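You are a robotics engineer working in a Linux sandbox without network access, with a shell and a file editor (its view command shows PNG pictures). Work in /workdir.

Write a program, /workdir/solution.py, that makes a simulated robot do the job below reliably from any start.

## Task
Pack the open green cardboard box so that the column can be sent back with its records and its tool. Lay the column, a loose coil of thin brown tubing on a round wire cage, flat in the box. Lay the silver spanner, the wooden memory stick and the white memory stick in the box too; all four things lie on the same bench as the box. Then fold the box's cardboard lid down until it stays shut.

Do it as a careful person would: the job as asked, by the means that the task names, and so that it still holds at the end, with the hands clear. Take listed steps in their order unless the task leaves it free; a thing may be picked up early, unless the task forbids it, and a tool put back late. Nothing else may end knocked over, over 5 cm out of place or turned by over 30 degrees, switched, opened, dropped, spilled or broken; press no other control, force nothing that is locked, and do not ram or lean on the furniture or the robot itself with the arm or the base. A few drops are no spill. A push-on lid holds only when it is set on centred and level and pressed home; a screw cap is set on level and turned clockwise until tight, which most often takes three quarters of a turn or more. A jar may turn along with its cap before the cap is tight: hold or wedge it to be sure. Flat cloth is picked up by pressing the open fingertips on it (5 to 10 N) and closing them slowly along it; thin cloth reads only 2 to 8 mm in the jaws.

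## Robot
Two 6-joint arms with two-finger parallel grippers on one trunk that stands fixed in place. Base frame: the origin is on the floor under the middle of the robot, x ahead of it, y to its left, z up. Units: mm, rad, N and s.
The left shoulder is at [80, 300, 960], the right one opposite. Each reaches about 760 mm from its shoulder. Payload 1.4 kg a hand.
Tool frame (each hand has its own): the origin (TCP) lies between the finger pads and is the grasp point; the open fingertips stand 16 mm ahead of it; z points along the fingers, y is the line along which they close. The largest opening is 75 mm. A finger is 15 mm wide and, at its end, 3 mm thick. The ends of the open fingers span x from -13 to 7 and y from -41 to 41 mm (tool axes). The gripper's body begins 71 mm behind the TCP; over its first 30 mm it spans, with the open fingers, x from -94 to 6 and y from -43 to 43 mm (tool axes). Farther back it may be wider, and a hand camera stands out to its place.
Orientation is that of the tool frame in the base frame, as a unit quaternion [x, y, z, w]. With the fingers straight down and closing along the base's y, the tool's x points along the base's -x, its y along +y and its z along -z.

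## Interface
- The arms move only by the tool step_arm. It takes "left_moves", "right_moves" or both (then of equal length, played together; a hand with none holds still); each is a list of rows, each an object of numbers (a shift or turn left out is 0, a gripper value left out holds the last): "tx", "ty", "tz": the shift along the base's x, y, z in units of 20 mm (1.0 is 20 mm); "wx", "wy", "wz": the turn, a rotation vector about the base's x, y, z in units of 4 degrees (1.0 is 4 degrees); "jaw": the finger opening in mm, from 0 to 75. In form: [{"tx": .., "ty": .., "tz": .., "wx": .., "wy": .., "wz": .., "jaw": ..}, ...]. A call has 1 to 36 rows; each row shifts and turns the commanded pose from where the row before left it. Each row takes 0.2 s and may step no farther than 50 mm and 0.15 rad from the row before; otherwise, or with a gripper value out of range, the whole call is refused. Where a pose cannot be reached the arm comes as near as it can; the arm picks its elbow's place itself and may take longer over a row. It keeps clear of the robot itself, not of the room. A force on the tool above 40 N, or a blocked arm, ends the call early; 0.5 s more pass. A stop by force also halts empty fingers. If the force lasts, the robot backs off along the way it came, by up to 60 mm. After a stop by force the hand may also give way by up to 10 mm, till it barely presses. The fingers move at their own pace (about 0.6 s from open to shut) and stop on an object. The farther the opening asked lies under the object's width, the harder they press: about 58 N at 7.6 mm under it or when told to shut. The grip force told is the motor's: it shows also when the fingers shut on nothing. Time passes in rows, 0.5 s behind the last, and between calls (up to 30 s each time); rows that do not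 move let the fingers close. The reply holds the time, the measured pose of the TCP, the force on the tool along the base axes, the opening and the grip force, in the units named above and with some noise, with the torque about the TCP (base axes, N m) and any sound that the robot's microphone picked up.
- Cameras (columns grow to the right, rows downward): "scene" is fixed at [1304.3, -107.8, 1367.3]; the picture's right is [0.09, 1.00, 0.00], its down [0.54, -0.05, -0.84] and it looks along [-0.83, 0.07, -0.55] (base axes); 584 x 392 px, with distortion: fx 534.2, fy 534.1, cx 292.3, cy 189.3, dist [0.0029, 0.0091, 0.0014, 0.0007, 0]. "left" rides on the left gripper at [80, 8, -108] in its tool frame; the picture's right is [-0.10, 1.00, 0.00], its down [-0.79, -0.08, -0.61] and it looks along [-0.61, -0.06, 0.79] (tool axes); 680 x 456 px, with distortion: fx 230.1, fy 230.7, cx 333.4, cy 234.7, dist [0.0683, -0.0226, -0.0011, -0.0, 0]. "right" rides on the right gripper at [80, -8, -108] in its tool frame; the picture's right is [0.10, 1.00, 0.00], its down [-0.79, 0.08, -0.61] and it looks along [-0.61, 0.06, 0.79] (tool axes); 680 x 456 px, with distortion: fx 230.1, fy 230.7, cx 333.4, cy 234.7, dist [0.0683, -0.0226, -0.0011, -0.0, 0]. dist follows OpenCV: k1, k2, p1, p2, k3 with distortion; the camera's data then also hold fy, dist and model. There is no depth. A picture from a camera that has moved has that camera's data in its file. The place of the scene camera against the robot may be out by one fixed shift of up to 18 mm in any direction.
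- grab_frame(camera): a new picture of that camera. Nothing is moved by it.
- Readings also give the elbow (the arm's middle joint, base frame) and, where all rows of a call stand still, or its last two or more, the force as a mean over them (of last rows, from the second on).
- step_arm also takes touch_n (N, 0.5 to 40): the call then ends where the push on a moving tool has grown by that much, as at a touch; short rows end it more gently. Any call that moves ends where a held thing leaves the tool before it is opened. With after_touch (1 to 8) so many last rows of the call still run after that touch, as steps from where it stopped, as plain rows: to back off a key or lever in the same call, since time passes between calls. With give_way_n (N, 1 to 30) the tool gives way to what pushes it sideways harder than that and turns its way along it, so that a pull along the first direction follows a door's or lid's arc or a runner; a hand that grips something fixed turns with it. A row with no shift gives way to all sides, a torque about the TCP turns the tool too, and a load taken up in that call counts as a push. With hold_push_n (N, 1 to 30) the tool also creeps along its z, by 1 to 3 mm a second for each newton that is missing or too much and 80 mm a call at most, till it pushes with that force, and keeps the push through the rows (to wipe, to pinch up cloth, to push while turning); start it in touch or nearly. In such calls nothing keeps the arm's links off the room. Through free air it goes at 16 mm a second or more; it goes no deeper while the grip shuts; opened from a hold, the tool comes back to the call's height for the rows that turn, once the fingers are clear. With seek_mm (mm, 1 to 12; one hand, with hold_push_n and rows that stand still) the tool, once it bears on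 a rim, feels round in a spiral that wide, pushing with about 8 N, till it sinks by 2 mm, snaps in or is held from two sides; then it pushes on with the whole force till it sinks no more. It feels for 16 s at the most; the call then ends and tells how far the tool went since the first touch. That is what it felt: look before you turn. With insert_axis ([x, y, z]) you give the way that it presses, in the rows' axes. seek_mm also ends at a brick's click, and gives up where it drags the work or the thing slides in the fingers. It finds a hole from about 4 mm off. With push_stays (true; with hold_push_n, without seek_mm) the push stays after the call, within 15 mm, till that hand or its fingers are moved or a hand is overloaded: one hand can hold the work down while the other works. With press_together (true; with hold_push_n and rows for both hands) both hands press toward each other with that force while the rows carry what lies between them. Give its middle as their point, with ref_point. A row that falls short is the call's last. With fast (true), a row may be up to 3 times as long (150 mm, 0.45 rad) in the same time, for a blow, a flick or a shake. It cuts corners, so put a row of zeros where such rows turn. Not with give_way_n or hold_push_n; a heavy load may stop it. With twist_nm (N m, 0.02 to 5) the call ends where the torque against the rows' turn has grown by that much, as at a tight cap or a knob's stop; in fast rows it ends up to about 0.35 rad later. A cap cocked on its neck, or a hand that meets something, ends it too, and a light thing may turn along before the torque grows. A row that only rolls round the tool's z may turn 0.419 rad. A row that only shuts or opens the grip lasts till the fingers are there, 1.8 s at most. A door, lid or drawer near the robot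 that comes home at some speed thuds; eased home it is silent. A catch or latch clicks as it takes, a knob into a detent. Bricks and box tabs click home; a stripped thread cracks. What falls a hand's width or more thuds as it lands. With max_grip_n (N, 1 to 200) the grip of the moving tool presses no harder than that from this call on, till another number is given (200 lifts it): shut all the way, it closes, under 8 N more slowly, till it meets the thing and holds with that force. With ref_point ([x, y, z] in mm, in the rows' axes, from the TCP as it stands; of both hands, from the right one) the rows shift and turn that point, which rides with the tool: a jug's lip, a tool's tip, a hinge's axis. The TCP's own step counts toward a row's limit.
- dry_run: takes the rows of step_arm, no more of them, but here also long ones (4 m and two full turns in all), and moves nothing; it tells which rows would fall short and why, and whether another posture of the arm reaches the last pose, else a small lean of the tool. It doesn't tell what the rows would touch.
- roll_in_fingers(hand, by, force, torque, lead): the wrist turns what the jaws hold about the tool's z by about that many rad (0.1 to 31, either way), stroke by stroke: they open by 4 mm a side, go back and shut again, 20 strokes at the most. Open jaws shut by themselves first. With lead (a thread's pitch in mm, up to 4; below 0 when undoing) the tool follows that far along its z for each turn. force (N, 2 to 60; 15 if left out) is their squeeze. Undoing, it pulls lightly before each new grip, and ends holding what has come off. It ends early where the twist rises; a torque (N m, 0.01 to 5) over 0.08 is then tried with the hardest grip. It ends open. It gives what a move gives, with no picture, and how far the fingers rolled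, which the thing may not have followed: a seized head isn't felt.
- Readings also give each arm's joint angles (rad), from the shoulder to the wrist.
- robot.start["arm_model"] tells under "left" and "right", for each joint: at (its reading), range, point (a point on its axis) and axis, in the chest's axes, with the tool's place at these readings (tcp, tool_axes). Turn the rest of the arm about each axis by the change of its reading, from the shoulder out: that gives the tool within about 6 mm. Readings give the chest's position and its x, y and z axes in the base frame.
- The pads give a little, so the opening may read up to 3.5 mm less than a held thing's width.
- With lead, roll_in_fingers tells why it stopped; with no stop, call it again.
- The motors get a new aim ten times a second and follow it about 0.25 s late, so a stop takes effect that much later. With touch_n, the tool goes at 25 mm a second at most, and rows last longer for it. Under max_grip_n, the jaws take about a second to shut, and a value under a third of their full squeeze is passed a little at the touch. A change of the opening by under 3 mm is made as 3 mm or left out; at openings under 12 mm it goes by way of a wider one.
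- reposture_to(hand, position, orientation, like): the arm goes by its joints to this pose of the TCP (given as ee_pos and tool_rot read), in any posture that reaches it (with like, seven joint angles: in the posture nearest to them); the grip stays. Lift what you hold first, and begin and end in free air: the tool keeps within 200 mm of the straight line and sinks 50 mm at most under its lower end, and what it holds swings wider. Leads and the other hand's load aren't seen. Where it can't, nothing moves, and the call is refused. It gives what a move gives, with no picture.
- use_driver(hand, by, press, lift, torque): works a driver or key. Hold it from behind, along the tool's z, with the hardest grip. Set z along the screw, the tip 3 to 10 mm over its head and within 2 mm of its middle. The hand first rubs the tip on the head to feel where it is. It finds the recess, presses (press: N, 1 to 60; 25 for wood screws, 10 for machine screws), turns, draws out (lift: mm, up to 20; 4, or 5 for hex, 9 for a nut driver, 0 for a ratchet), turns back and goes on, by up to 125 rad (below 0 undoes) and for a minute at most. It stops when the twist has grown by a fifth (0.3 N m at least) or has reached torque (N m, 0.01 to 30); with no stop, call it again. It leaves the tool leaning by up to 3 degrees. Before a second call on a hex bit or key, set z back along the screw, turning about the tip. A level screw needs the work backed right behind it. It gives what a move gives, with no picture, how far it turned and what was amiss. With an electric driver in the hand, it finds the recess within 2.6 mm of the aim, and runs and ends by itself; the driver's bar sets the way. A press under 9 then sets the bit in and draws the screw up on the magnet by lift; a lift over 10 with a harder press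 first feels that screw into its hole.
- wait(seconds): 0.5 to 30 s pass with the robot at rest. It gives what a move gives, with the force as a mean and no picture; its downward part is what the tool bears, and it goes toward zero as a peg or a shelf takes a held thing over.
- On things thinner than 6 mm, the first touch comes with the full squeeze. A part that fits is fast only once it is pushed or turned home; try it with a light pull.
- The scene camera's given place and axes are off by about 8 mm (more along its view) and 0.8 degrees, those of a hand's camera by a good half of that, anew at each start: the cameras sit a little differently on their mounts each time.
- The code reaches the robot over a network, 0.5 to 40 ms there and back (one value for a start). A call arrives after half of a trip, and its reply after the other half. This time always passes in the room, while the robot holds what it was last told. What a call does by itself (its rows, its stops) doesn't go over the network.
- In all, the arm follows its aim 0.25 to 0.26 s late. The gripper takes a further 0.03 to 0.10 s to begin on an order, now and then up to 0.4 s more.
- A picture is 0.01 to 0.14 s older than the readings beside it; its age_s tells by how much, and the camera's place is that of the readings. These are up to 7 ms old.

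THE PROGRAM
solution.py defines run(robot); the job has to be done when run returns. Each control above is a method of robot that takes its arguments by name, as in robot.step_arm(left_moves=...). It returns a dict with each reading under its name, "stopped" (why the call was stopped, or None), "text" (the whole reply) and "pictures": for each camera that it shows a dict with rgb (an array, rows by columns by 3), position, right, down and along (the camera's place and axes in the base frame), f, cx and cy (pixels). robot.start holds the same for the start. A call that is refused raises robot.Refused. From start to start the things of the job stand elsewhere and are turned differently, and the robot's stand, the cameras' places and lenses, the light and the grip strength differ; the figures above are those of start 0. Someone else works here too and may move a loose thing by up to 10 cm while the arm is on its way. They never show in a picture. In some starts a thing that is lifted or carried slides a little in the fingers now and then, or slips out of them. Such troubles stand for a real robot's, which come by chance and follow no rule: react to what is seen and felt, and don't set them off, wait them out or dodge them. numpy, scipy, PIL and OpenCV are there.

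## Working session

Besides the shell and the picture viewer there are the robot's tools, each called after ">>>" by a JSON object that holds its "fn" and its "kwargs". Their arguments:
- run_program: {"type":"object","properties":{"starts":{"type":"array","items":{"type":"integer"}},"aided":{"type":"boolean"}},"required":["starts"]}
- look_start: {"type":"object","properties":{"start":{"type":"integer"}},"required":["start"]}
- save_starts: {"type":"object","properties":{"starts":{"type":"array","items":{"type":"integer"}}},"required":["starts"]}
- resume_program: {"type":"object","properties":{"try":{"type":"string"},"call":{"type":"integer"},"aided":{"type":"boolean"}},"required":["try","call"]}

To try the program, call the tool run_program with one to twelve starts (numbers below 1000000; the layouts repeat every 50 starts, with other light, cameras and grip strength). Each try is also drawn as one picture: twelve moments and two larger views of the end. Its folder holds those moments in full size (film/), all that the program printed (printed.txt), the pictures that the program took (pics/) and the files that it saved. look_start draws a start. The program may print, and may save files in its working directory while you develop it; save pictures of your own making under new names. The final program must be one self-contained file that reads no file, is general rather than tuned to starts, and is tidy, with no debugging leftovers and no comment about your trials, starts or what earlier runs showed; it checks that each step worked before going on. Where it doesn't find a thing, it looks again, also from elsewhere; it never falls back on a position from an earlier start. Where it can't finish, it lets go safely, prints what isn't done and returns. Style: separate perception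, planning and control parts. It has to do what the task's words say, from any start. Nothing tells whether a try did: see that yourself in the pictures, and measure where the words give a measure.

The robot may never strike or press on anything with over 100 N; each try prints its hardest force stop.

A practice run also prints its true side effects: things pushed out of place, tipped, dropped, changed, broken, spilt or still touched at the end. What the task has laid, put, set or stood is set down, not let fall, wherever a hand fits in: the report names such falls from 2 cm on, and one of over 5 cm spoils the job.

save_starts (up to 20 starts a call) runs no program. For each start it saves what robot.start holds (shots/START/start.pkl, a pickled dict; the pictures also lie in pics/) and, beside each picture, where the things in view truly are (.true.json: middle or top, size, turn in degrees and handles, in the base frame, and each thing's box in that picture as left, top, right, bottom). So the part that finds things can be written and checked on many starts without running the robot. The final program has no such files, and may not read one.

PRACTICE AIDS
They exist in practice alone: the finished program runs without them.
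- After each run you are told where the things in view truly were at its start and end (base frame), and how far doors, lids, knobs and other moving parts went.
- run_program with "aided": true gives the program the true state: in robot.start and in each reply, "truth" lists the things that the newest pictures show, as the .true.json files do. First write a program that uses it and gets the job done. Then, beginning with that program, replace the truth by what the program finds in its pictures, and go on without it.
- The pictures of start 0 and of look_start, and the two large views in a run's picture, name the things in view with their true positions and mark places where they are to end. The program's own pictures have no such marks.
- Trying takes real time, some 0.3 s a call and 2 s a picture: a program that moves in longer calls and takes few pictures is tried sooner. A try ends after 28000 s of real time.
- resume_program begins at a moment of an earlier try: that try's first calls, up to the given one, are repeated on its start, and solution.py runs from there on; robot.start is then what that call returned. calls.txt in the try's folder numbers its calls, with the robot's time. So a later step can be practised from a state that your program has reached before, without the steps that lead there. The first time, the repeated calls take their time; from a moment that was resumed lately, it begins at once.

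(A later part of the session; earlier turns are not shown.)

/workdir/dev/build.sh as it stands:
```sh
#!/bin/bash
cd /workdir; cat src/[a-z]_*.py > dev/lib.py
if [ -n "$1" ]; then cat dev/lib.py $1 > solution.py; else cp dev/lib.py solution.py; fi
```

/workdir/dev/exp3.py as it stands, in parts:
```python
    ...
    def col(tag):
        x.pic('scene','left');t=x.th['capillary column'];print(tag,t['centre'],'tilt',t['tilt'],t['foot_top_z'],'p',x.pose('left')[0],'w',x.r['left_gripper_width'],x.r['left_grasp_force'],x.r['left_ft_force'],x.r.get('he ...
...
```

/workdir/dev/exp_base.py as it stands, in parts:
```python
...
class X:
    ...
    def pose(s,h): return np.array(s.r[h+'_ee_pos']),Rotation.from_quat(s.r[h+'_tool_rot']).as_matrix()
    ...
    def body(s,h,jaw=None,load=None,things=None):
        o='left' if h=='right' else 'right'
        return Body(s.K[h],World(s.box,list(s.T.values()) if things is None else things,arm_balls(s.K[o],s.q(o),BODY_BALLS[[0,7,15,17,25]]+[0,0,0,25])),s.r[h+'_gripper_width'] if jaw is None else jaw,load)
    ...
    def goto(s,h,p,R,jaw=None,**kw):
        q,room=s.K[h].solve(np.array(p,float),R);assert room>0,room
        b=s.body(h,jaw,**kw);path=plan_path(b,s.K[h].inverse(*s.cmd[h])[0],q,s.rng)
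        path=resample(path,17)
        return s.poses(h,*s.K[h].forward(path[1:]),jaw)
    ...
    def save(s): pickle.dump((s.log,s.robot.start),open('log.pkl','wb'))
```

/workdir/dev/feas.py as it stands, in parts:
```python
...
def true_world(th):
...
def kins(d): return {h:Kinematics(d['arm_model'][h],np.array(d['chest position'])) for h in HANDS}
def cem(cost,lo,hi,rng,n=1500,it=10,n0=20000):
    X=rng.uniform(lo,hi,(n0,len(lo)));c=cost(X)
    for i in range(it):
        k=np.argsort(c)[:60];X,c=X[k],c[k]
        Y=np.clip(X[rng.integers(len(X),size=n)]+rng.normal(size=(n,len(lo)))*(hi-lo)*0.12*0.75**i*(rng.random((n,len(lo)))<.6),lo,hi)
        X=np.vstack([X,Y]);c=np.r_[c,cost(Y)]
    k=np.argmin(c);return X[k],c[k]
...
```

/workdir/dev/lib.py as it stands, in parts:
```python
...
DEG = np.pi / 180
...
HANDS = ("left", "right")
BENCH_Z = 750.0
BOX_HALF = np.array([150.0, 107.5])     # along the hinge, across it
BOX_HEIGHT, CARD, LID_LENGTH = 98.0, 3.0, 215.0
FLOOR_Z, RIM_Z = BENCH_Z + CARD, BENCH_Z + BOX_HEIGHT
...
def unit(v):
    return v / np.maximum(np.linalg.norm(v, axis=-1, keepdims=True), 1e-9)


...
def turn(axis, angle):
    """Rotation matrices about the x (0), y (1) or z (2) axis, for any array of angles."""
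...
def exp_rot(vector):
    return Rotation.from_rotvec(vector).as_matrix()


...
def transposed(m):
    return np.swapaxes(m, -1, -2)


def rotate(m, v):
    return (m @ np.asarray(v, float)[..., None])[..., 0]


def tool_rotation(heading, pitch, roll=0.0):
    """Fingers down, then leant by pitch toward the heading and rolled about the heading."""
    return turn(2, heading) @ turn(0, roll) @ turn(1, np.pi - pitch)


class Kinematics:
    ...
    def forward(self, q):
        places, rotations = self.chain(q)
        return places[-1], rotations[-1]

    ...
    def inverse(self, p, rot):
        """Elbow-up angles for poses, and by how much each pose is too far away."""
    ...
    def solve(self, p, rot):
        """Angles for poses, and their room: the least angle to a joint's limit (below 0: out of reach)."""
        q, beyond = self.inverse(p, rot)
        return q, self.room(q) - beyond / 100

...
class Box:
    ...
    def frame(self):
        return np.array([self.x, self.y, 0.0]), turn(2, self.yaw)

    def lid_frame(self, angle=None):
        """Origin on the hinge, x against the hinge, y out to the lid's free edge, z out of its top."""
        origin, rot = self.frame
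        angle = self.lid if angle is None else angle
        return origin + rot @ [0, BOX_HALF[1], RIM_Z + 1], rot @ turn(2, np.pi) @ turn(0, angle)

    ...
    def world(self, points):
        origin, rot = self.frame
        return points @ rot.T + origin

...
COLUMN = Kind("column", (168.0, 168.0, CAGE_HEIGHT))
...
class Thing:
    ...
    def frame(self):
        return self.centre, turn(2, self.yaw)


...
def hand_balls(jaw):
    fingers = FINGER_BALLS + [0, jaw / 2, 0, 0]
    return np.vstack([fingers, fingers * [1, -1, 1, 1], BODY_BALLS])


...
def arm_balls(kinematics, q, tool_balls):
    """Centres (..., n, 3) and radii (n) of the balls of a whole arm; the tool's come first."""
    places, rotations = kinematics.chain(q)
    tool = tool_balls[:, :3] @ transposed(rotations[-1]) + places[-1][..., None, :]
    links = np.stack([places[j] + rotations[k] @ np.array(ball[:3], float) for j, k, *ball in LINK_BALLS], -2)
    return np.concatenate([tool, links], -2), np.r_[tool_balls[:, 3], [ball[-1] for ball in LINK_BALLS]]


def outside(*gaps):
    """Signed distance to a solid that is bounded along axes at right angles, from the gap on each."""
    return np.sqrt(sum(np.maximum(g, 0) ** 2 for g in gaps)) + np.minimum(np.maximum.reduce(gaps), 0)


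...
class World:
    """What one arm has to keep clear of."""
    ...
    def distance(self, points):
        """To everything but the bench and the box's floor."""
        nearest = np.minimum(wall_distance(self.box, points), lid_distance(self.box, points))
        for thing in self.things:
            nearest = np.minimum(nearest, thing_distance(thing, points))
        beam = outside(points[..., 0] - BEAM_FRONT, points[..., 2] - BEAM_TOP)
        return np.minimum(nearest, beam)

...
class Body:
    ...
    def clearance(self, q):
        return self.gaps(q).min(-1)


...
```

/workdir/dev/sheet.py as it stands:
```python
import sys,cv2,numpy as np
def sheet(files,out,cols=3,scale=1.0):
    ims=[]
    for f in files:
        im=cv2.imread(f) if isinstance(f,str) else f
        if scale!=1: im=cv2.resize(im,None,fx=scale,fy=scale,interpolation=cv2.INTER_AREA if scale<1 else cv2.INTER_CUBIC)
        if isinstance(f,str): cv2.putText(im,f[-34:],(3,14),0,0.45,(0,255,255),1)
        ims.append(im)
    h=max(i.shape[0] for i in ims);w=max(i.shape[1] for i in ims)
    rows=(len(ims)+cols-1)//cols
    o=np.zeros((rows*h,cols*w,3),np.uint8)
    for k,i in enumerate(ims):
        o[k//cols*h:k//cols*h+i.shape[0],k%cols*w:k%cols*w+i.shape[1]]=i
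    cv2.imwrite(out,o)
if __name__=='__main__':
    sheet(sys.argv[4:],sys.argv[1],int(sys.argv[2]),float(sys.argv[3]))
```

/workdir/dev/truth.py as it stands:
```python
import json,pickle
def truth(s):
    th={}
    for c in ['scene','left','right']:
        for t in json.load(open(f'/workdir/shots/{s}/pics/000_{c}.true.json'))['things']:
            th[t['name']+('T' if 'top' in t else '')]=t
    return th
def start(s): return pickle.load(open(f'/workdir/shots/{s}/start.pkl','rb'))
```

```bash
cd /workdir/dev; ./build.sh; cat > feas2.py <<'E'
from feas import *
import feas
far=(np.array([[0,0,3000.]]),np.array([1.]))
def col_eval(kin,box,col,X,wt):
    side=np.sign(X[:,1]+1e-9)
    R=tool_rotation(X[:,0],X[:,2]); yv=R[:,:,1]
    p=col.centre+side[:,None]*74*yv+[0,0,2]
    inv=transposed(R); oc=rotate(inv,col.centre-p)
    Ro=turn(2,X[:,5])@turn(0,X[:,7])@turn(1,X[:,6])@turn(2,-X[:,0])
    c=box.world(np.c_[X[:,3],X[:,4],0*X[:,3]]); c[:,2]=FLOOR_Z+17+84*np.sqrt(1-Ro[:,2,2]**2)
    R2=Ro@R; p2=c-rotate(R2,oc)
    q1,r1=kin.solve(p,R);q2,r2=kin.solve(p2,R2);q3,r3=kin.solve(p2+[0,0,40],R2)
    room=np.minimum(np.minimum(r1,r2),r3)
    ok=room>0.1; cl=np.full(len(X),-100.)+np.minimum(room,0)*100
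    w=World(box,[],far)
    hb=hand_balls(36)
    def f(q,fl):
        C,r=arm_balls(kin,q,hb); d=(w.distance(C)-r).min(-1); return np.minimum(d,(C[...,2]-r-fl)[:,18*2:].min(-1))
    c1=f(q1[ok],750);c2=np.minimum(f(q2[ok],753),f(q3[ok],753))
    cw=np.minimum(147-84-abs(X[ok,3]),104.5-84-abs(X[ok,4]))+8
    cl[ok]=np.minimum(np.minimum(c1,c2),cw)
    tilt=np.hypot(X[:,6],X[:,7])/DEG
    if wt is None: return cl,tilt
    return -np.minimum(cl,20)+wt*tilt
if __name__=='__main__':
  for s in range(40):
    d=start(s);box,T=true_world(truth(s));K=kins(d);rng=np.random.default_rng(0);t=time.time()
    if not -25<box.yaw/DEG<125: continue
    out=f'{s} box {box.x:.0f},{box.y:.0f},{box.yaw/DEG:.0f}: '
    for lid,mx in((80,.3),(80,.6),(100,.3),(100,.6)):
        box.lid=lid*DEG
        lo=np.array([-2.5,-1,-.5,-55,-14,-3,-mx,-mx]);hi=np.array([2.5,1,.95,55,14,2,mx,mx])
        x,c=cem(lambda X:col_eval(K['left'],box,T[COLUMN],X,.25),lo,hi,rng,1000,12,40000)
        cl,tilt=col_eval(K['left'],box,T[COLUMN],x[None],None)
        out+=f'| cl {cl[0]:3.0f} t {x[6]/DEG:3.0f},{x[7]/DEG:3.0f} p {x[2]/DEG:3.0f} x {x[3]:3.0f} '
    print(out,flush=True)
E
python3 feas2.py
```

```text
0 box 600,-25,-22: | cl  20 t  -2,-12 p  24 x -47 | cl  19 t  -3,  2 p  40 x  48 | cl  22 t  -0, -0 p  41 x  40 | cl  22 t  -0,  0 p  43 x  49 
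1 box 659,25,85: | cl  -7 t  -2, -4 p  50 x  55 | cl  17 t -34, 31 p  41 x  53 | cl   4 t -17, 17 p  47 x  52 | cl  18 t -34, 34 p  43 x  52 
2 box 576,3,90: | cl  14 t -17, 16 p  45 x  52 | cl  19 t -31, 20 p  35 x  52 | cl  19 t -17, 17 p  40 x  51 | cl  20 t -20, 18 p  39 x  49 
4 box 536,37,34: | cl  12 t -17,-15 p  48 x -52 | cl  19 t -30,-29 p  41 x -52 | cl  17 t -17,-17 p  38 x -54 | cl  20 t -13,-32 p  17 x -51 
6 box 507,1,74: | cl   5 t -17, 17 p  50 x  54 | cl  16 t -33, 34 p  44 x  54 | cl   8 t  17, 17 p  38 x  55 | cl  20 t  30,-25 p  39 x  50 
7 box 550,-2,89: | cl  11 t -13, 17 p  48 x  55 | cl  19 t -27, 30 p  44 x  51 | cl  19 t -16, 17 p  40 x  52 | cl  20 t -15, 30 p  44 x  51 
8 box 634,111,-2: | cl  19 t   2,-10 p  28 x -46 | cl  20 t   1,-19 p  37 x -51 | cl  20 t   0,  0 p  38 x  48 | cl  20 t   0, -0 p  41 x  42 
9 box 555,-19,-16: | cl  20 t   3, -3 p -29 x  45 | cl  20 t   3,-17 p  42 x -50 | cl  26 t   0,  0 p -26 x  45 | cl  21 t   0,  0 p -22 x  36 
10 box 522,-20,87: | cl  14 t -14, 16 p  47 x  54 | cl  19 t -33, 19 p  34 x  52 | cl  19 t -14,-17 p  39 x  52 | cl  20 t -21, 16 p  35 x  51 
12 box 557,28,3: | cl  20 t  12, -4 p -21 x  41 | cl  20 t  17, -4 p -21 x  43 | cl  22 t   0, -0 p -24 x  41 | cl  24 t   0,  0 p -29 x  46 
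13 box 613,43,82: | cl   1 t -17, 17 p  50 x  47 | cl  16 t -34, 31 p  41 x  55 | cl   5 t -17, 17 p  50 x  53 | cl  16 t -34, 34 p  43 x  55 
14 box 572,-31,81: | cl  10 t -17, 15 p  48 x  49 | cl  19 t -32, 30 p  42 x  50 | cl  14 t -17, 17 p  47 x  50 | cl  20 t -29, 28 p  43 x  46 
17 box 538,69,88: | cl   9 t -17, 17 p  49 x  53 | cl  19 t -34, 32 p  41 x  52 | cl  17 t  16,-17 p  20 x  51 | cl  20 t -12, 26 p  15 x  51 
19 box 559,-25,102: | cl  18 t -10,-17 p  43 x  48 | cl  20 t -22, 23 p  45 x  44 | cl  20 t   2, 12 p  36 x  48 | cl  20 t  -0, 12 p  34 x  48 
20 box 546,-14,101: | cl  18 t -10,-17 p  44 x  49 | cl  20 t -24, 23 p  44 x  43 | cl  20 t  -1, 12 p  33 x  49 | cl  20 t   1, 12 p  36 x  49 
24 box 630,159,96: | cl   4 t -16, 16 p  50 x  49 | cl  17 t -33, 28 p  42 x  50 | cl   9 t -17, 16 p  49 x  53 | cl  18 t -32, 34 p  44 x  53 
28 box 502,135,6: | cl  20 t  -2, -4 p  18 x -40 | cl  20 t  -2, -4 p  17 x -46 | cl  22 t   0,  0 p  40 x  49 | cl  21 t  -0, -0 p  44 x  49 
31 box 607,-2,110: | cl  18 t -15, 17 p  42 x  53 | cl  20 t -18, 22 p  44 x  48 | cl  20 t  -1, 12 p  31 x  44 | cl  20 t   4, 11 p  36 x  45 
32 box 588,25,20: | cl  16 t -17,-17 p  42 x -55 | cl  20 t -25,-24 p  44 x -44 | cl  20 t  -4,-13 p  33 x -50 | cl  20 t  -0,-13 p  38 x -51 
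34 box 500,-29,30: | cl  10 t -17,-16 p  49 x -52 | cl  18 t -33,-29 p  40 x -53 | cl  13 t -17,-17 p  47 x -50 | cl  20 t  32, 25 p  39 x -51 
35 box 568,-3,2: | cl  20 t -10, 17 p  38 x -45 | cl  20 t  -4, 18 p  44 x -47 | cl  21 t  -0,  0 p  42 x  49 | cl  20 t  -2,-11 p  17 x -46 
36 box 616,44,87: | cl   7 t -17, 17 p  49 x  51 | cl  18 t -34, 33 p  43 x  51 | cl  11 t -17, 17 p  48 x  50 | cl  20 t -29, 33 p  45 x  50 
38 box 511,22,24: | cl  14 t -15,-17 p  46 x -55 | cl  18 t -28,-20 p  36 x -53 | cl  20 t   9,-11 p  30 x -44 | cl  20 t  -1,-13 p  17 x -48 
39 box 504,-53,13: | cl  16 t -17,-17 p  43 x -55 | cl  20 t -27,-30 p  44 x -49 | cl  20 t  -8, 12 p  32 x -51 | cl  20 t  -8,-12 p  33 x -51 
```

```bash
cd /workdir/dev; cat > exp4.py <<'E'
def run(robot):
    x=X(robot);b=x.box;rng=x.rng
    x.pic('scene')
    for h,sg in(('left',1),('right',-1)):
        x.pic(h)
        pic=robot.start['pictures'][h];p0,R0=x.pose(h)
        cp=R0.T@(pic['position']-p0);cR=R0.T@np.array([pic['right'],pic['down'],pic['along']]).T
        n=0
        while n<22:
            p=np.array([rng.uniform(280,620),sg*rng.uniform(100,450),rng.uniform(790,1050)])
            R=tool_rotation(rng.uniform(-2.2,2.2),rng.uniform(-.3,.9),rng.uniform(-.5,.5))
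            q,room=x.K[h].solve(p,R)
            if room<.15 or x.body(h,75).clearance(q)<30: continue
            d=(np.array([b.x,b.y,860])-(p+R@cp))@(R@cR)
            if d[2]<200 or not(abs(d[0]/d[2])<.8 and -.6<d[1]/d[2]<.05): continue
            x.goto(h,p,R,jaw=75);x.pic(h);n+=1
        x.goto(h,[330,sg*450,960],tool_rotation(sg*.5,.4))
    x.save()
E
./build.sh "dev/exp_base.py dev/exp4.py"
```

```text
(no output)
```

>>> {"fn": "run_program", "kwargs": {"starts": [2,12,27], "aided": true}}

```text
start 2: the program ran to its end; ended at 287 s after 102 calls; force stops 0; side effects: none; picture: runs/007_start2/film.png
truly, at the start (base frame, mm): capillary column middle [446.0, 296.0, 767.0], turned 177.0 degrees; column box top [576.0, 3.0, 753.0], turned 90.0 degrees; wooden memory stick middle [453.0, -376.0, 755.0], turned 148.0 degrees; white memory stick middle [552.0, -211.0, 754.0], turned -160.0 degrees; 10 mm spanner middle [598.0, -327.0, 753.0], turned 41.0 degrees; column box lid middle [487.0, 3.0, 955.0], turned to 79.9 degrees (shut 0.0, open 100.0); column box middle [576.0, 3.0, 799.0], turned 90.0 degrees; headspace cap middle [805.0, -260.0, 821.0], turned -90.0 degrees; headspace cap middle [805.0, -364.0, 821.0], turned -90.0 degrees; headspace cap middle [813.0, -312.0, 821.0], turned -90.0 degrees; headspace vial middle [805.0, -260.0, 787.0], turned -90.0 degrees; headspace vial middle [805.0, -364.0, 787.0], turned -90.0 degrees; headspace vial middle [813.0, -312.0, 787.0], turned -90.0 degrees; vial cap middle [804.0, -200.0, 782.0], turned -90.0 degrees; sample vial middle [804.0, -200.0, 768.0], turned -90.0 degrees; vial cap middle [804.0, -143.0, 782.0], turned -90.0 degrees
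truly, at the end (base frame, mm): capillary column middle [446.0, 296.0, 767.0], turned 177.0 degrees; column box top [576.0, 3.0, 753.0], turned 90.0 degrees; wooden memory stick middle [453.0, -376.0, 755.0], turned 148.0 degrees; white memory stick middle [552.0, -211.0, 754.0], turned -160.0 degrees; 10 mm spanner middle [598.0, -327.0, 753.0], turned 41.0 degrees; column box lid middle [487.0, 3.0, 955.0], turned to 79.9 degrees (shut 0.0, open 100.0)
truly, parts that move: column box lid turns from 0 (shut) to 100 (open) degrees: 79.9 at the start, 79.9 to 79.9 on the way, 79.9 at the end

start 12: the program ran to its end; ended at 328 s after 107 calls; force stops 0; side effects: none; picture: runs/007_start12/film.png
truly, at the start (base frame, mm): capillary column middle [422.0, 391.0, 767.0], turned -129.0 degrees; column box top [557.0, 28.0, 753.0], turned 3.0 degrees; wooden memory stick middle [368.0, -300.0, 755.0], turned 99.0 degrees; white memory stick middle [329.0, -245.0, 754.0], turned 179.0 degrees; 10 mm spanner middle [549.0, -309.0, 753.0], turned 152.0 degrees; column box lid middle [552.0, 117.0, 955.0], turned to 79.9 degrees (shut 0.0, open 100.0); column box middle [557.0, 28.0, 799.0], turned 3.0 degrees; headspace cap middle [755.0, -260.0, 821.0], turned -90.0 degrees; headspace cap middle [755.0, -364.0, 821.0], turned -90.0 degrees; headspace cap middle [763.0, -312.0, 821.0], turned -90.0 degrees; headspace vial middle [755.0, -260.0, 787.0], turned -90.0 degrees; headspace vial middle [755.0, -364.0, 787.0], turned -90.0 degrees; headspace vial middle [763.0, -312.0, 787.0], turned -90.0 degrees; vial cap middle [754.0, -200.0, 782.0], turned -90.0 degrees; sample vial middle [754.0, -200.0, 768.0], turned -90.0 degrees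; vial cap middle [754.0, -143.0, 782.0], turned -90.0 degrees
truly, at the end (base frame, mm): capillary column middle [422.0, 391.0, 767.0], turned -129.0 degrees; column box top [557.0, 28.0, 753.0], turned 3.0 degrees; wooden memory stick middle [368.0, -300.0, 755.0], turned 99.0 degrees; white memory stick middle [329.0, -245.0, 754.0], turned 179.0 degrees; 10 mm spanner middle [549.0, -309.0, 753.0], turned 152.0 degrees; column box lid middle [552.0, 117.0, 955.0], turned to 79.9 degrees (shut 0.0, open 100.0); microfibre cloth middle [463.0, -812.0, 753.0], its own corners [[364.0, -710.0, 753.0], [359.0, -904.0, 753.0], [555.0, -911.0, 753.0], [560.0, -716.0, 754.0]], 100% lying open
truly, parts that move: column box lid turns from 0 (shut) to 100 (open) degrees: 79.9 at the start, 79.9 to 79.9 on the way, 79.9 at the end; vortex switch turns from -10 (shut) to 10 (open) degrees: -10 at the start, -10 to -10 on the way, -10 at the end

start 27: the program ran to its end; ended at 338 s after 107 calls; force stops 0; side effects: none; picture: runs/007_start27/film.png
truly, at the start (base frame, mm): capillary column middle [523.0, 351.0, 767.0], turned 104.0 degrees; column box top [536.0, 55.0, 753.0], turned -86.0 degrees; wooden memory stick middle [438.0, -283.0, 755.0], turned 148.0 degrees; white memory stick middle [459.0, -417.0, 754.0], turned -104.0 degrees; 10 mm spanner middle [605.0, -298.0, 753.0], turned -12.0 degrees; column box lid middle [625.0, 61.0, 955.0], turned to 79.9 degrees (shut 0.0, open 100.0); column box middle [536.0, 55.0, 799.0], turned -86.0 degrees; headspace cap middle [805.0, -310.0, 821.0], turned -90.0 degrees; headspace vial middle [805.0, -310.0, 787.0], turned -90.0 degrees; vial cap middle [804.0, -250.0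, 782.0], turned -90.0 degrees; headspace cap middle [813.0, -362.0, 821.0], turned -90.0 degrees; headspace cap middle [805.0, -414.0, 821.0], turned -90.0 degrees; vial cap middle [804.0, -193.0, 782.0], turned -90.0 degrees; headspace vial middle [813.0, -362.0, 787.0], turned -90.0 degrees; headspace vial middle [805.0, -414.0, 787.0], turned -90.0 degrees; vial cap middle [804.0, -150.0, 782.0], turned -90.0 degrees
truly, at the end (base frame, mm): capillary column middle [523.0, 351.0, 767.0], turned 104.0 degrees; column box top [536.0, 55.0, 753.0], turned -86.0 degrees; wooden memory stick middle [438.0, -283.0, 755.0], turned 148.0 degrees; white memory stick middle [459.0, -417.0, 754.0], turned -104.0 degrees; 10 mm spanner middle [605.0, -298.0, 753.0], turned -12.0 degrees; column box lid middle [625.0, 61.0, 955.0], turned to 79.9 degrees (shut 0.0, open 100.0)
truly, parts that move: column box lid turns from 0 (shut) to 100 (open) degrees: 79.9 at the start, 79.9 to 79.9 on the way, 79.9 at the end
```

```bash
cd /workdir/src; cat > c_view.py <<'E'
# ======================================================================================
# Perception: pictures and the box
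# ======================================================================================

# Sections through a finger: (z, least x, thickness there, thickness at x = 6), in the tool frame.
FINGER_SECTIONS = ((16, -5, 3, 3), (0, -16, 5, 6), (-20, -30, 9, 13), (-40, -58, 14, 24), (-55, -92, 17, 33),
                   (-66, -92, 17, 33))


def corners(xs, ys, zs):
    return np.array([(x, y, z) for x in xs for y in ys for z in zs], float)


def hand_solids(jaw):
    """Convex pieces of the hand that its own camera sees, as corner points in the tool frame."""
    solids = [corners((-94, 8), (-46, 46), (-88, -58)), corners((-70, -12), (-32, 32), (-125, -80))]
    for side in (1, -1):
        rings = [np.array([(x0, 0, z), (6, 0, z), (6, thick, z), (x0, thin, z)]) for z, x0, thin, thick in FINGER_SECTIONS]
        solids += [(np.vstack(pair) + [0, jaw / 2, 0]) * [1, side, 1] for pair in zip(rings, rings[1:])]
    return solids


class Lens:
    def __init__(self, picture):
        self.focal = np.array([picture["f"], picture.get("fy", picture["f"])])
        self.centre = np.array([picture["cx"], picture["cy"]])
        self.dist = np.array(picture.get("dist", np.zeros(5)), float)
        self.size = np.array(picture["rgb"].shape[1::-1])

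    def project(self, local):
        """Pixels of points in the camera's frame; those behind or far beside it land far outside."""
        xy = local[..., :2] / np.maximum(local[..., 2:], 1e-3)
        x, y = np.moveaxis(xy, -1, 0)
        k1, k2, p1, p2, k3 = self.dist
        r2 = np.minimum(x * x + y * y, 3.6)
        bent = xy * (1 + r2 * (k1 + r2 * (k2 + r2 * k3)))[..., None]
        x, y = np.clip(x, -2, 2), np.clip(y, -2, 2)
        bent += np.stack([2 * p1 * x * y + p2 * (r2 + 2 * x * x), p1 * (r2 + 2 * y * y) + 2 * p2 * x * y], -1)
        return np.clip(bent * self.focal + self.centre, -5000, 5000)

    def sees(self, pixels, border=2):
        return np.all((pixels >= border) & (pixels < self.size - 1 - border), -1)


def sample(image, pixels):
    flat = pixels.reshape(-1, pixels.shape[-2], 2).astype(np.float32)
    values = cv2.remap(image, flat[..., 0], flat[..., 1], cv2.INTER_LINEAR, borderMode=cv2.BORDER_REPLICATE)
    return values.reshape(pixels.shape[:-1] + image.shape[2:])


def white_of(rgb):
    """The colour of the bench, which is the largest bright thing in a camera's first picture."""
    pixels = rgb.reshape(-1, 3).astype(np.float32)
    bright = pixels.sum(1)
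    unclipped = bright[pixels.max(1) < 250]
    low, high = np.percentile(unclipped, [85, 97])
    return np.median(pixels[(bright >= low) & (bright <= high)], 0)


class View:
    """A picture, with colours scaled so that the bench is 1, and what was read beside it."""

    def __init__(self, camera, picture, white, angles, jaws):
        self.camera, self.angles, self.jaws = camera, angles, jaws
        self.lens = Lens(picture)
        self.told = np.array(picture["position"], float), np.array([picture[k] for k in ("right", "down", "along")]).T
        self.pose = self.told
        self.colour = picture["rgb"].astype(np.float32) / white
        self.hidden = np.zeros(self.colour.shape[:2], np.uint8)
        red, green, blue = np.moveaxis(cv2.GaussianBlur(self.colour, (0, 0), 0.8), -1, 0)
        self.green = np.clip(((green - red) / (green + 0.05) - 0.08) / 0.12, 0, 1) * (blue < 1.25 * green)

    def local(self, points, pose=None):
        position, axes = pose or self.pose
        return (points - position) @ axes

    def project(self, points, pose=None):
        return self.lens.project(self.local(points, pose))

    def hide_balls(self, centres, radii):
        local = self.local(centres)
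        for pixel, point, radius in zip(self.lens.project(local), local, radii):
            if point[2] > 1.5 * radius:
                size = radius * self.lens.focal[0] * np.linalg.norm(point) / point[2] ** 2
                cv2.circle(self.hidden, tuple(int(v) for v in pixel), int(size) + 2, 1, -1)

    def hide_solids(self, solids, rim):
        for solid in solids:
            hull = cv2.convexHull(self.project(solid).astype(np.int32))
            cv2.fillConvexPoly(self.hidden, hull, 1)
            cv2.polylines(self.hidden, [hull], True, 1, 2 * rim)


def box_solids(box):
    """The box's hull and its lid, each as (origin, rotation, low corner, high corner)."""
    return [(*box.frame, np.array([*-BOX_HALF, BENCH_Z]), np.array([*BOX_HALF, RIM_Z])),
            (*box.lid_frame(), np.array([-BOX_HALF[0], 0, -1.0]), np.array([BOX_HALF[0], LID_LENGTH, 1.0]))]


def rays_hit(solid, eye, points, reach=np.inf):
    """Whether the rays from the eye through the points meet the solid, within reach times their length."""
    origin, rot, low, high = solid
    start, way = (eye - origin) @ rot, (points - eye) @ rot + 1e-9
    near, far = (low - start) / way, (high - start) / way
    enter, leave = np.minimum(near, far).max(-1), np.maximum(near, far).min(-1)
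    return (enter < leave) & (leave > 0) & (enter < reach)


def outline(box, eye):
    """Points on the outline that box and lid show to an eye: (solid's index, point in its frame, edge's axis)."""
    solids, found = box_solids(box), []
    for index, (origin, rot, low, high) in enumerate(solids):
        local_eye, bounds = (eye - origin) @ rot, np.array([low, high])
        facing = np.array([local_eye < low, local_eye > high])
        for axis in range(3):
            i, j = (axis + 1) % 3, (axis + 2) % 3
            for a, b in np.ndindex(2, 2):
                if facing[a, i] != facing[b, j] and high[axis] - low[axis] > 20:
                    steps = np.arange(low[axis] + 5, high[axis] - 3, 7.0)
                    points = np.empty((len(steps), 3))
                    points[:, axis], points[:, i], points[:, j] = steps, bounds[a, i], bounds[b, j]
                    other = solids[1 - index]
                    padded = (*other[:2], other[2] - 3, other[3] + 3)
                    free = ~rays_hit(padded, eye, points @ rot.T + origin)
                    found += [(index, point, axis) for point in points[free]]
    return tuple(np.array(column) for column in zip(*found))


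def on_solids(box, index, points):
    origins, rots = (np.array(part) for part in list(zip(*box_solids(box)))[:2])
    return rotate(rots[index], points) + origins[index]


@dataclass
class Edges:
    """Where points of the box's outline were seen in a picture."""
    index: np.ndarray
    points: np.ndarray
    pixels: np.ndarray
    normals: np.ndarray
    expected: int

    def misses(self, view, pose, box):
        return np.sum((view.project(on_solids(box, self.index, self.points), pose) - self.pixels) * self.normals, -1)


def find_edges(view, box, reach):
    """Searches across the expected outline, up to reach pixels, for the step from green to anything else."""
    index, points, axis = outline(box, view.pose[0])
    world = on_solids(box, index, points)
    pixels = view.project(world)
    keep = view.lens.sees(pixels, 4) & (view.local(world)[:, 2] > 25)
    keep &= sample(view.hidden, pixels[None])[0] == 0
    index, points, axis, world, pixels = (a[keep] for a in (index, points, axis, world, pixels))
    if not keep.any():
        return Edges(index, points, pixels, pixels, 0)
    along = unit(view.project(on_solids(box, index, points + np.eye(3)[axis])) - pixels)
    middles = np.array([(low + high) / 2 for _, _, low, high in box_solids(box)])[index]
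    inward = view.project(on_solids(box, index, points + 0.02 * (middles - points))) - pixels
    normals = along[:, ::-1] * [1, -1]
    normals *= -np.sign(np.sum(normals * inward, -1, keepdims=True))

    offsets = np.arange(-reach - 4, reach + 4.1, 0.5)
    line = pixels[:, None] + offsets[:, None] * normals[:, None]
    strip = line + np.array([-1.5, 0, 1.5])[:, None, None, None] * along[:, None]
    green, colour = sample(view.green, strip).mean(0), sample(view.colour, strip).mean(0)
    blind = ndimage.maximum_filter1d((sample(view.hidden, line) > 0) | ~view.lens.sees(line, 0), 13, axis=1)
    inner = np.roll(ndimage.maximum_filter1d(green, 5, axis=1), 4, 1)
    outer = np.roll(ndimage.maximum_filter1d(green, 5, axis=1), -5, 1)
    contrast = np.linalg.norm(ndimage.gaussian_filter1d(colour, 1.4, axis=1, order=1), axis=-1)
    peak = (contrast >= np.roll(contrast, 1, 1)) & (contrast > np.roll(contrast, -1, 1))
    good = peak & (inner - outer > 0.45) & (outer < 0.4) & (contrast > 0.012) & ~blind & (np.abs(offsets) <= reach)
    best = np.argmax(good * np.sqrt(contrast) * (2 + offsets / reach * (reach > 8)), 1).clip(1, len(offsets) - 2)
    rows = np.arange(len(best))
    before, at, after = (contrast[rows, best + k] for k in (-1, 0, 1))
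    shift = offsets[best] + 0.25 * np.clip((before - after) / np.minimum(before - 2 * at + after, -1e-9), -1, 1)
    hit = good[rows, best]
    return Edges(index[hit], points[hit], (pixels + shift[:, None] * normals)[hit], normals[hit], len(hit))


def shifted(pose, change):
    """A pose moved by change[:3] and turned by change[3:], both in its own axes."""
    position, axes = pose
    return position + axes @ change[:3], axes @ exp_rot(change[3:])


E
cd ../dev; ./build.sh; cat > cal1.py <<'E'
from feas import *
from sheet import sheet
import glob
def getq(K,r): return {h:K[h].inverse(np.array(r[h+'_ee_pos']),Rotation.from_quat(r[h+'_tool_rot']).as_matrix())[0] for h in HANDS}
def mkview(K,c,pic,r,white):
    q=getq(K,r);v=View(c,pic,white[c],q,{h:r[h+'_gripper_width'] for h in HANDS})
    for h in HANDS:
        if h==c:
            p,R=K[h].forward(q[h]);v.hide_solids([s@R.T+p for s in hand_solids(v.jaws[h])],10)
        else:
            C,rr=arm_balls(K[h],q[h],hand_balls(v.jaws[h]));v.hide_balls(C,rr+12)
    return v
def draw(v,box,e=None):
    im=np.clip(v.colour[:,:,::-1]**.7*200,0,255).astype(np.uint8).copy()
    im[v.hidden>0,0]=120
    i,p,a=outline(box,v.pose[0]);u=v.project(on_solids(box,i,p))
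    for a in u: cv2.circle(im,tuple((a*8).astype(int)),6,(0,0,255),-1,cv2.LINE_AA,3)
    if e is not None:
        for a in e.pixels: cv2.circle(im,tuple((a*8).astype(int)),6,(0,255,255),-1,cv2.LINE_AA,3)
    return im
def fit1(v,box):
    x=np.zeros(6);sig=np.array([15,15,15,.07,.07,.07])
    for reach in (45,30,15,8,4,3):
        v.pose=shifted(v.told,x);e=find_edges(v,box,reach)
        if len(e.index)<5: return None,e,None
        def f(z):
            m=e.misses(v,shifted(v.told,z*sig),box);s=max(.7,reach/6)
            return np.r_[np.sign(m)*np.sqrt(np.log1p((m/s)**2))*s/.7,z]
        r=least_squares(f,x/sig);x=r.x*sig
    v.pose=shifted(v.told,x)
    return x,e,r.jac.T@r.jac/np.outer(sig,sig)
if __name__=='__main__':
  np.set_printoptions(precision=1,suppress=True,linewidth=200)
  data={}
  for s in (2,12,27):
    log,st=pickle.load(open(f'../runs/007_start{s}/log.pkl','rb'));K=kins(st);box,T=true_world(truth(s))
    white={c:white_of(p['rgb']) for c,p in st['pictures'].items()}
    ims=[];data[s]=[]
    for c,pic,r,th in log:
        v=mkview(K,c,pic,r,white);x,e,H=fit1(v,box)
        ims.append(draw(v,box,e))
        if x is None: continue
        m=e.misses(v,v.pose,box);sd=np.sqrt(np.diag(np.linalg.inv(H)))
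        if s==2 and len(ims)%2: print(c,x[:3],x[3:]/DEG,len(m),e.expected,'med %.2f mad %.2f'%(np.median(m),np.median(abs(m))),sd[:3],sd[3:]/DEG)
        data[s].append((v,e,r))
    if s==2: sheet(ims[:3]+ims[10:13]+ims[30:33],'../view/a.png',3,.9)
  pickle.dump(data,open('cal1.pkl','wb'))
E
time python3 cal1.py
```

```text
scene [-1.2 18.3 16. ] [ 0.5 -0.5  0.1] 229 229 med -0.01 mad 0.17 [1.8 2.6 0.7] [0.2 0.1 0.1]
left [ -4.2  -0.3 -14.6] [-2.  -2.5 -1.7] 103 146 med 0.01 mad 0.11 [1.9 2.1 1.8] [0.2 0.4 0.2]
left [ 5.7 -5.1 -5.3] [-3.5 -1.8  1.3] 60 129 med -0.00 mad 0.06 [2.4 2.9 2.4] [0.3 0.1 0.3]
left [ -7.6   5.2 -12.2] [-3.5 -0.3 -0.4] 96 176 med -0.00 mad 0.10 [0.9 1.4 0.9] [0.2 0.1 0.1]
left [ -5.9  -1.8 -12.4] [-3.   0.1  2.6] 36 109 med 0.01 mad 0.04 [4.5 8.5 4.6] [0.9 0.6 0.5]
left [ -8.9   7.1 -12. ] [-3.3  0.4  0.6] 59 138 med 0.02 mad 0.28 [0.7 1.7 1. ] [0.3 0.2 0.3]
left [ -0.6   4.3 -14.6] [-1.5 -0.2  3.4] 101 166 med 0.03 mad 0.12 [4.2 3.7 2.4] [0.3 0.4 0.2]
left [ 5.2  1.3 -3.6] [-3.4 -2.   1.3] 70 164 med 0.02 mad 0.11 [3.1 1.4 1.7] [0.2 0.4 0.1]
left [ -7.9   3.2 -10. ] [-2.6  1.1  2.2] 50 149 med 0.01 mad 0.06 [1.1 7.2 1.8] [0.8 0.2 0.6]
left [ -9.7   1.  -10.8] [-3.7 -0.1  2. ] 77 158 med 0.00 mad 0.16 [1.3 1.9 0.9] [0.3 0.2 0.2]
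left [-7.1  8.5 -8.3] [0.6 1.1 3.7] 103 163 med 0.01 mad 0.08 [1.  1.  0.9] [0.1 0.2 0.1]
left [-8.2  1.1 -7.6] [-2.1 -0.9  3.2] 62 141 med 0.01 mad 0.06 [0.7 2.8 0.7] [0.4 0.1 0.3]
right [0.4 5.7 5.6] [ 2.5  0.9 -0.5] 14 57 med -0.05 mad 0.09 [ 8.5  7.8 10.2] [1.2 1.7 1.7]
right [ 29.8  13.9 -35.8] [1.3 3.3 3.7] 62 146 med 0.02 mad 0.10 [11.   2.7  4. ] [0.3 1.2 0.6]
right [ 2.1 -0.1  4.4] [3.4 0.5 0.4] 100 152 med -0.05 mad 0.18 [1.3 1.4 1. ] [0.1 0.2 0.1]
right [ 36.1  40.1 -72.6] [1.  2.4 2.7] 85 179 med 0.02 mad 0.05 [4.8 4.1 1.7] [0.4 0.4 0.3]
right [1.6 3.9 4.1] [3.  0.9 0.2] 87 154 med 0.02 mad 0.10 [0.5 0.6 0.3] [0.1 0.1 0.1]
right [-1.  -3.   0.6] [ 3.   1.  -2.7] 34 82 med -0.01 mad 0.07 [11.4  9.2  4.9] [0.9 1.2 0.9]
right [-59.9  41.4   4.2] [ 4.2  8.7 -4.7] 67 155 med 0.04 mad 0.64 [1.9 6.  1.7] [0.5 0.2 0.2]
right [ 1.  -6.8 -0.7] [2.2 2.1 1.1] 28 68 med 0.01 mad 0.04 [ 7.9  8.1 11.3] [1.5 1.6 1.1]
right [-44.5 -10.6 -26.7] [-0.1  6.5  2.8] 89 204 med -0.02 mad 0.13 [0.8 2.2 0.7] [0.2 0.1 0.2]
right [-5.3 -2.   2. ] [ 2.7 -0.7 -1.5] 61 88 med 0.02 mad 0.12 [2.1 2.9 1.4] [0.4 0.3 0.2]
right [-0.2  8.9  5. ] [ 3.8 -0.3  0.1] 103 162 med 0.02 mad 0.14 [1.8 2.2 1.1] [0.2 0.2 0.1]
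right [ 3.1 -8.1  1.9] [2.1 2.9 0.7] 44 79 med 0.01 mad 0.12 [2.4 0.5 1.1] [0.1 0.4 0.1]
real	0m16.484s
user	0m13.388s
sys	0m2.521s
```

View /workdir/view/a.png

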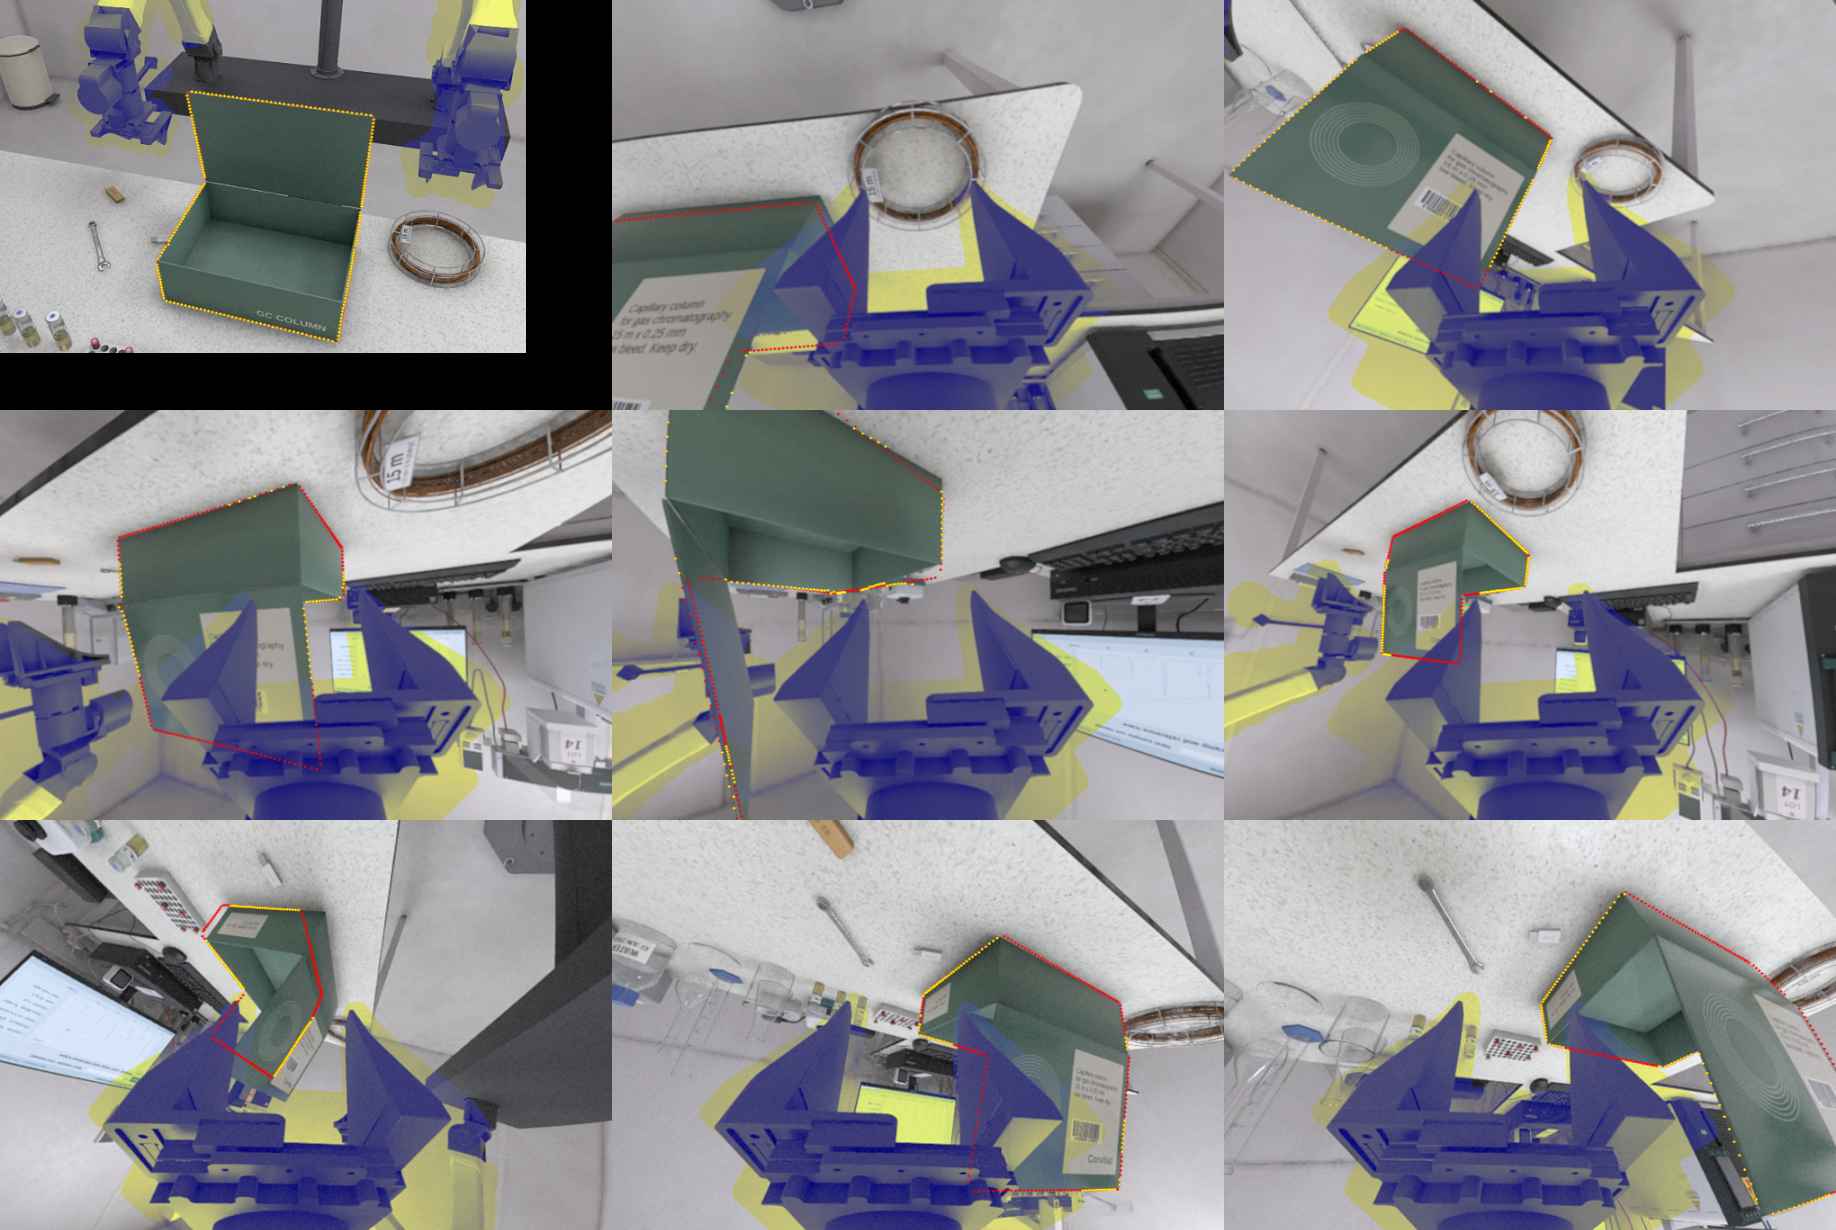

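```bash
cd /workdir/dev; cat > col1.py <<'E'
from cal1 import *
data=pickle.load(open('cal1.pkl','rb'))
ims=[]
for s,k in((2,10),(2,11),(2,32),(12,5),(12,30),(27,8),(27,30),(2,0),(27,0)):
    v=data[s][k][0]
    r,g,b=np.moveaxis(cv2.GaussianBlur(v.colour,(0,0),1),-1,0)
    a=(g-(0.7*r+0.3*b))/(g+.05)
    im=cv2.applyColorMap(np.clip((a+.05)/.3*255,0,255).astype(np.uint8),cv2.COLORMAP_TURBO)
    ims.append(im)
ims[-1][-20:,:256]=cv2.applyColorMap(np.arange(256,dtype=np.uint8)[None].repeat(20,0),cv2.COLORMAP_TURBO)
sheet(ims,'../view/a.png',3,.8)
E
python3 col1.py
```

```text
(no output)
```

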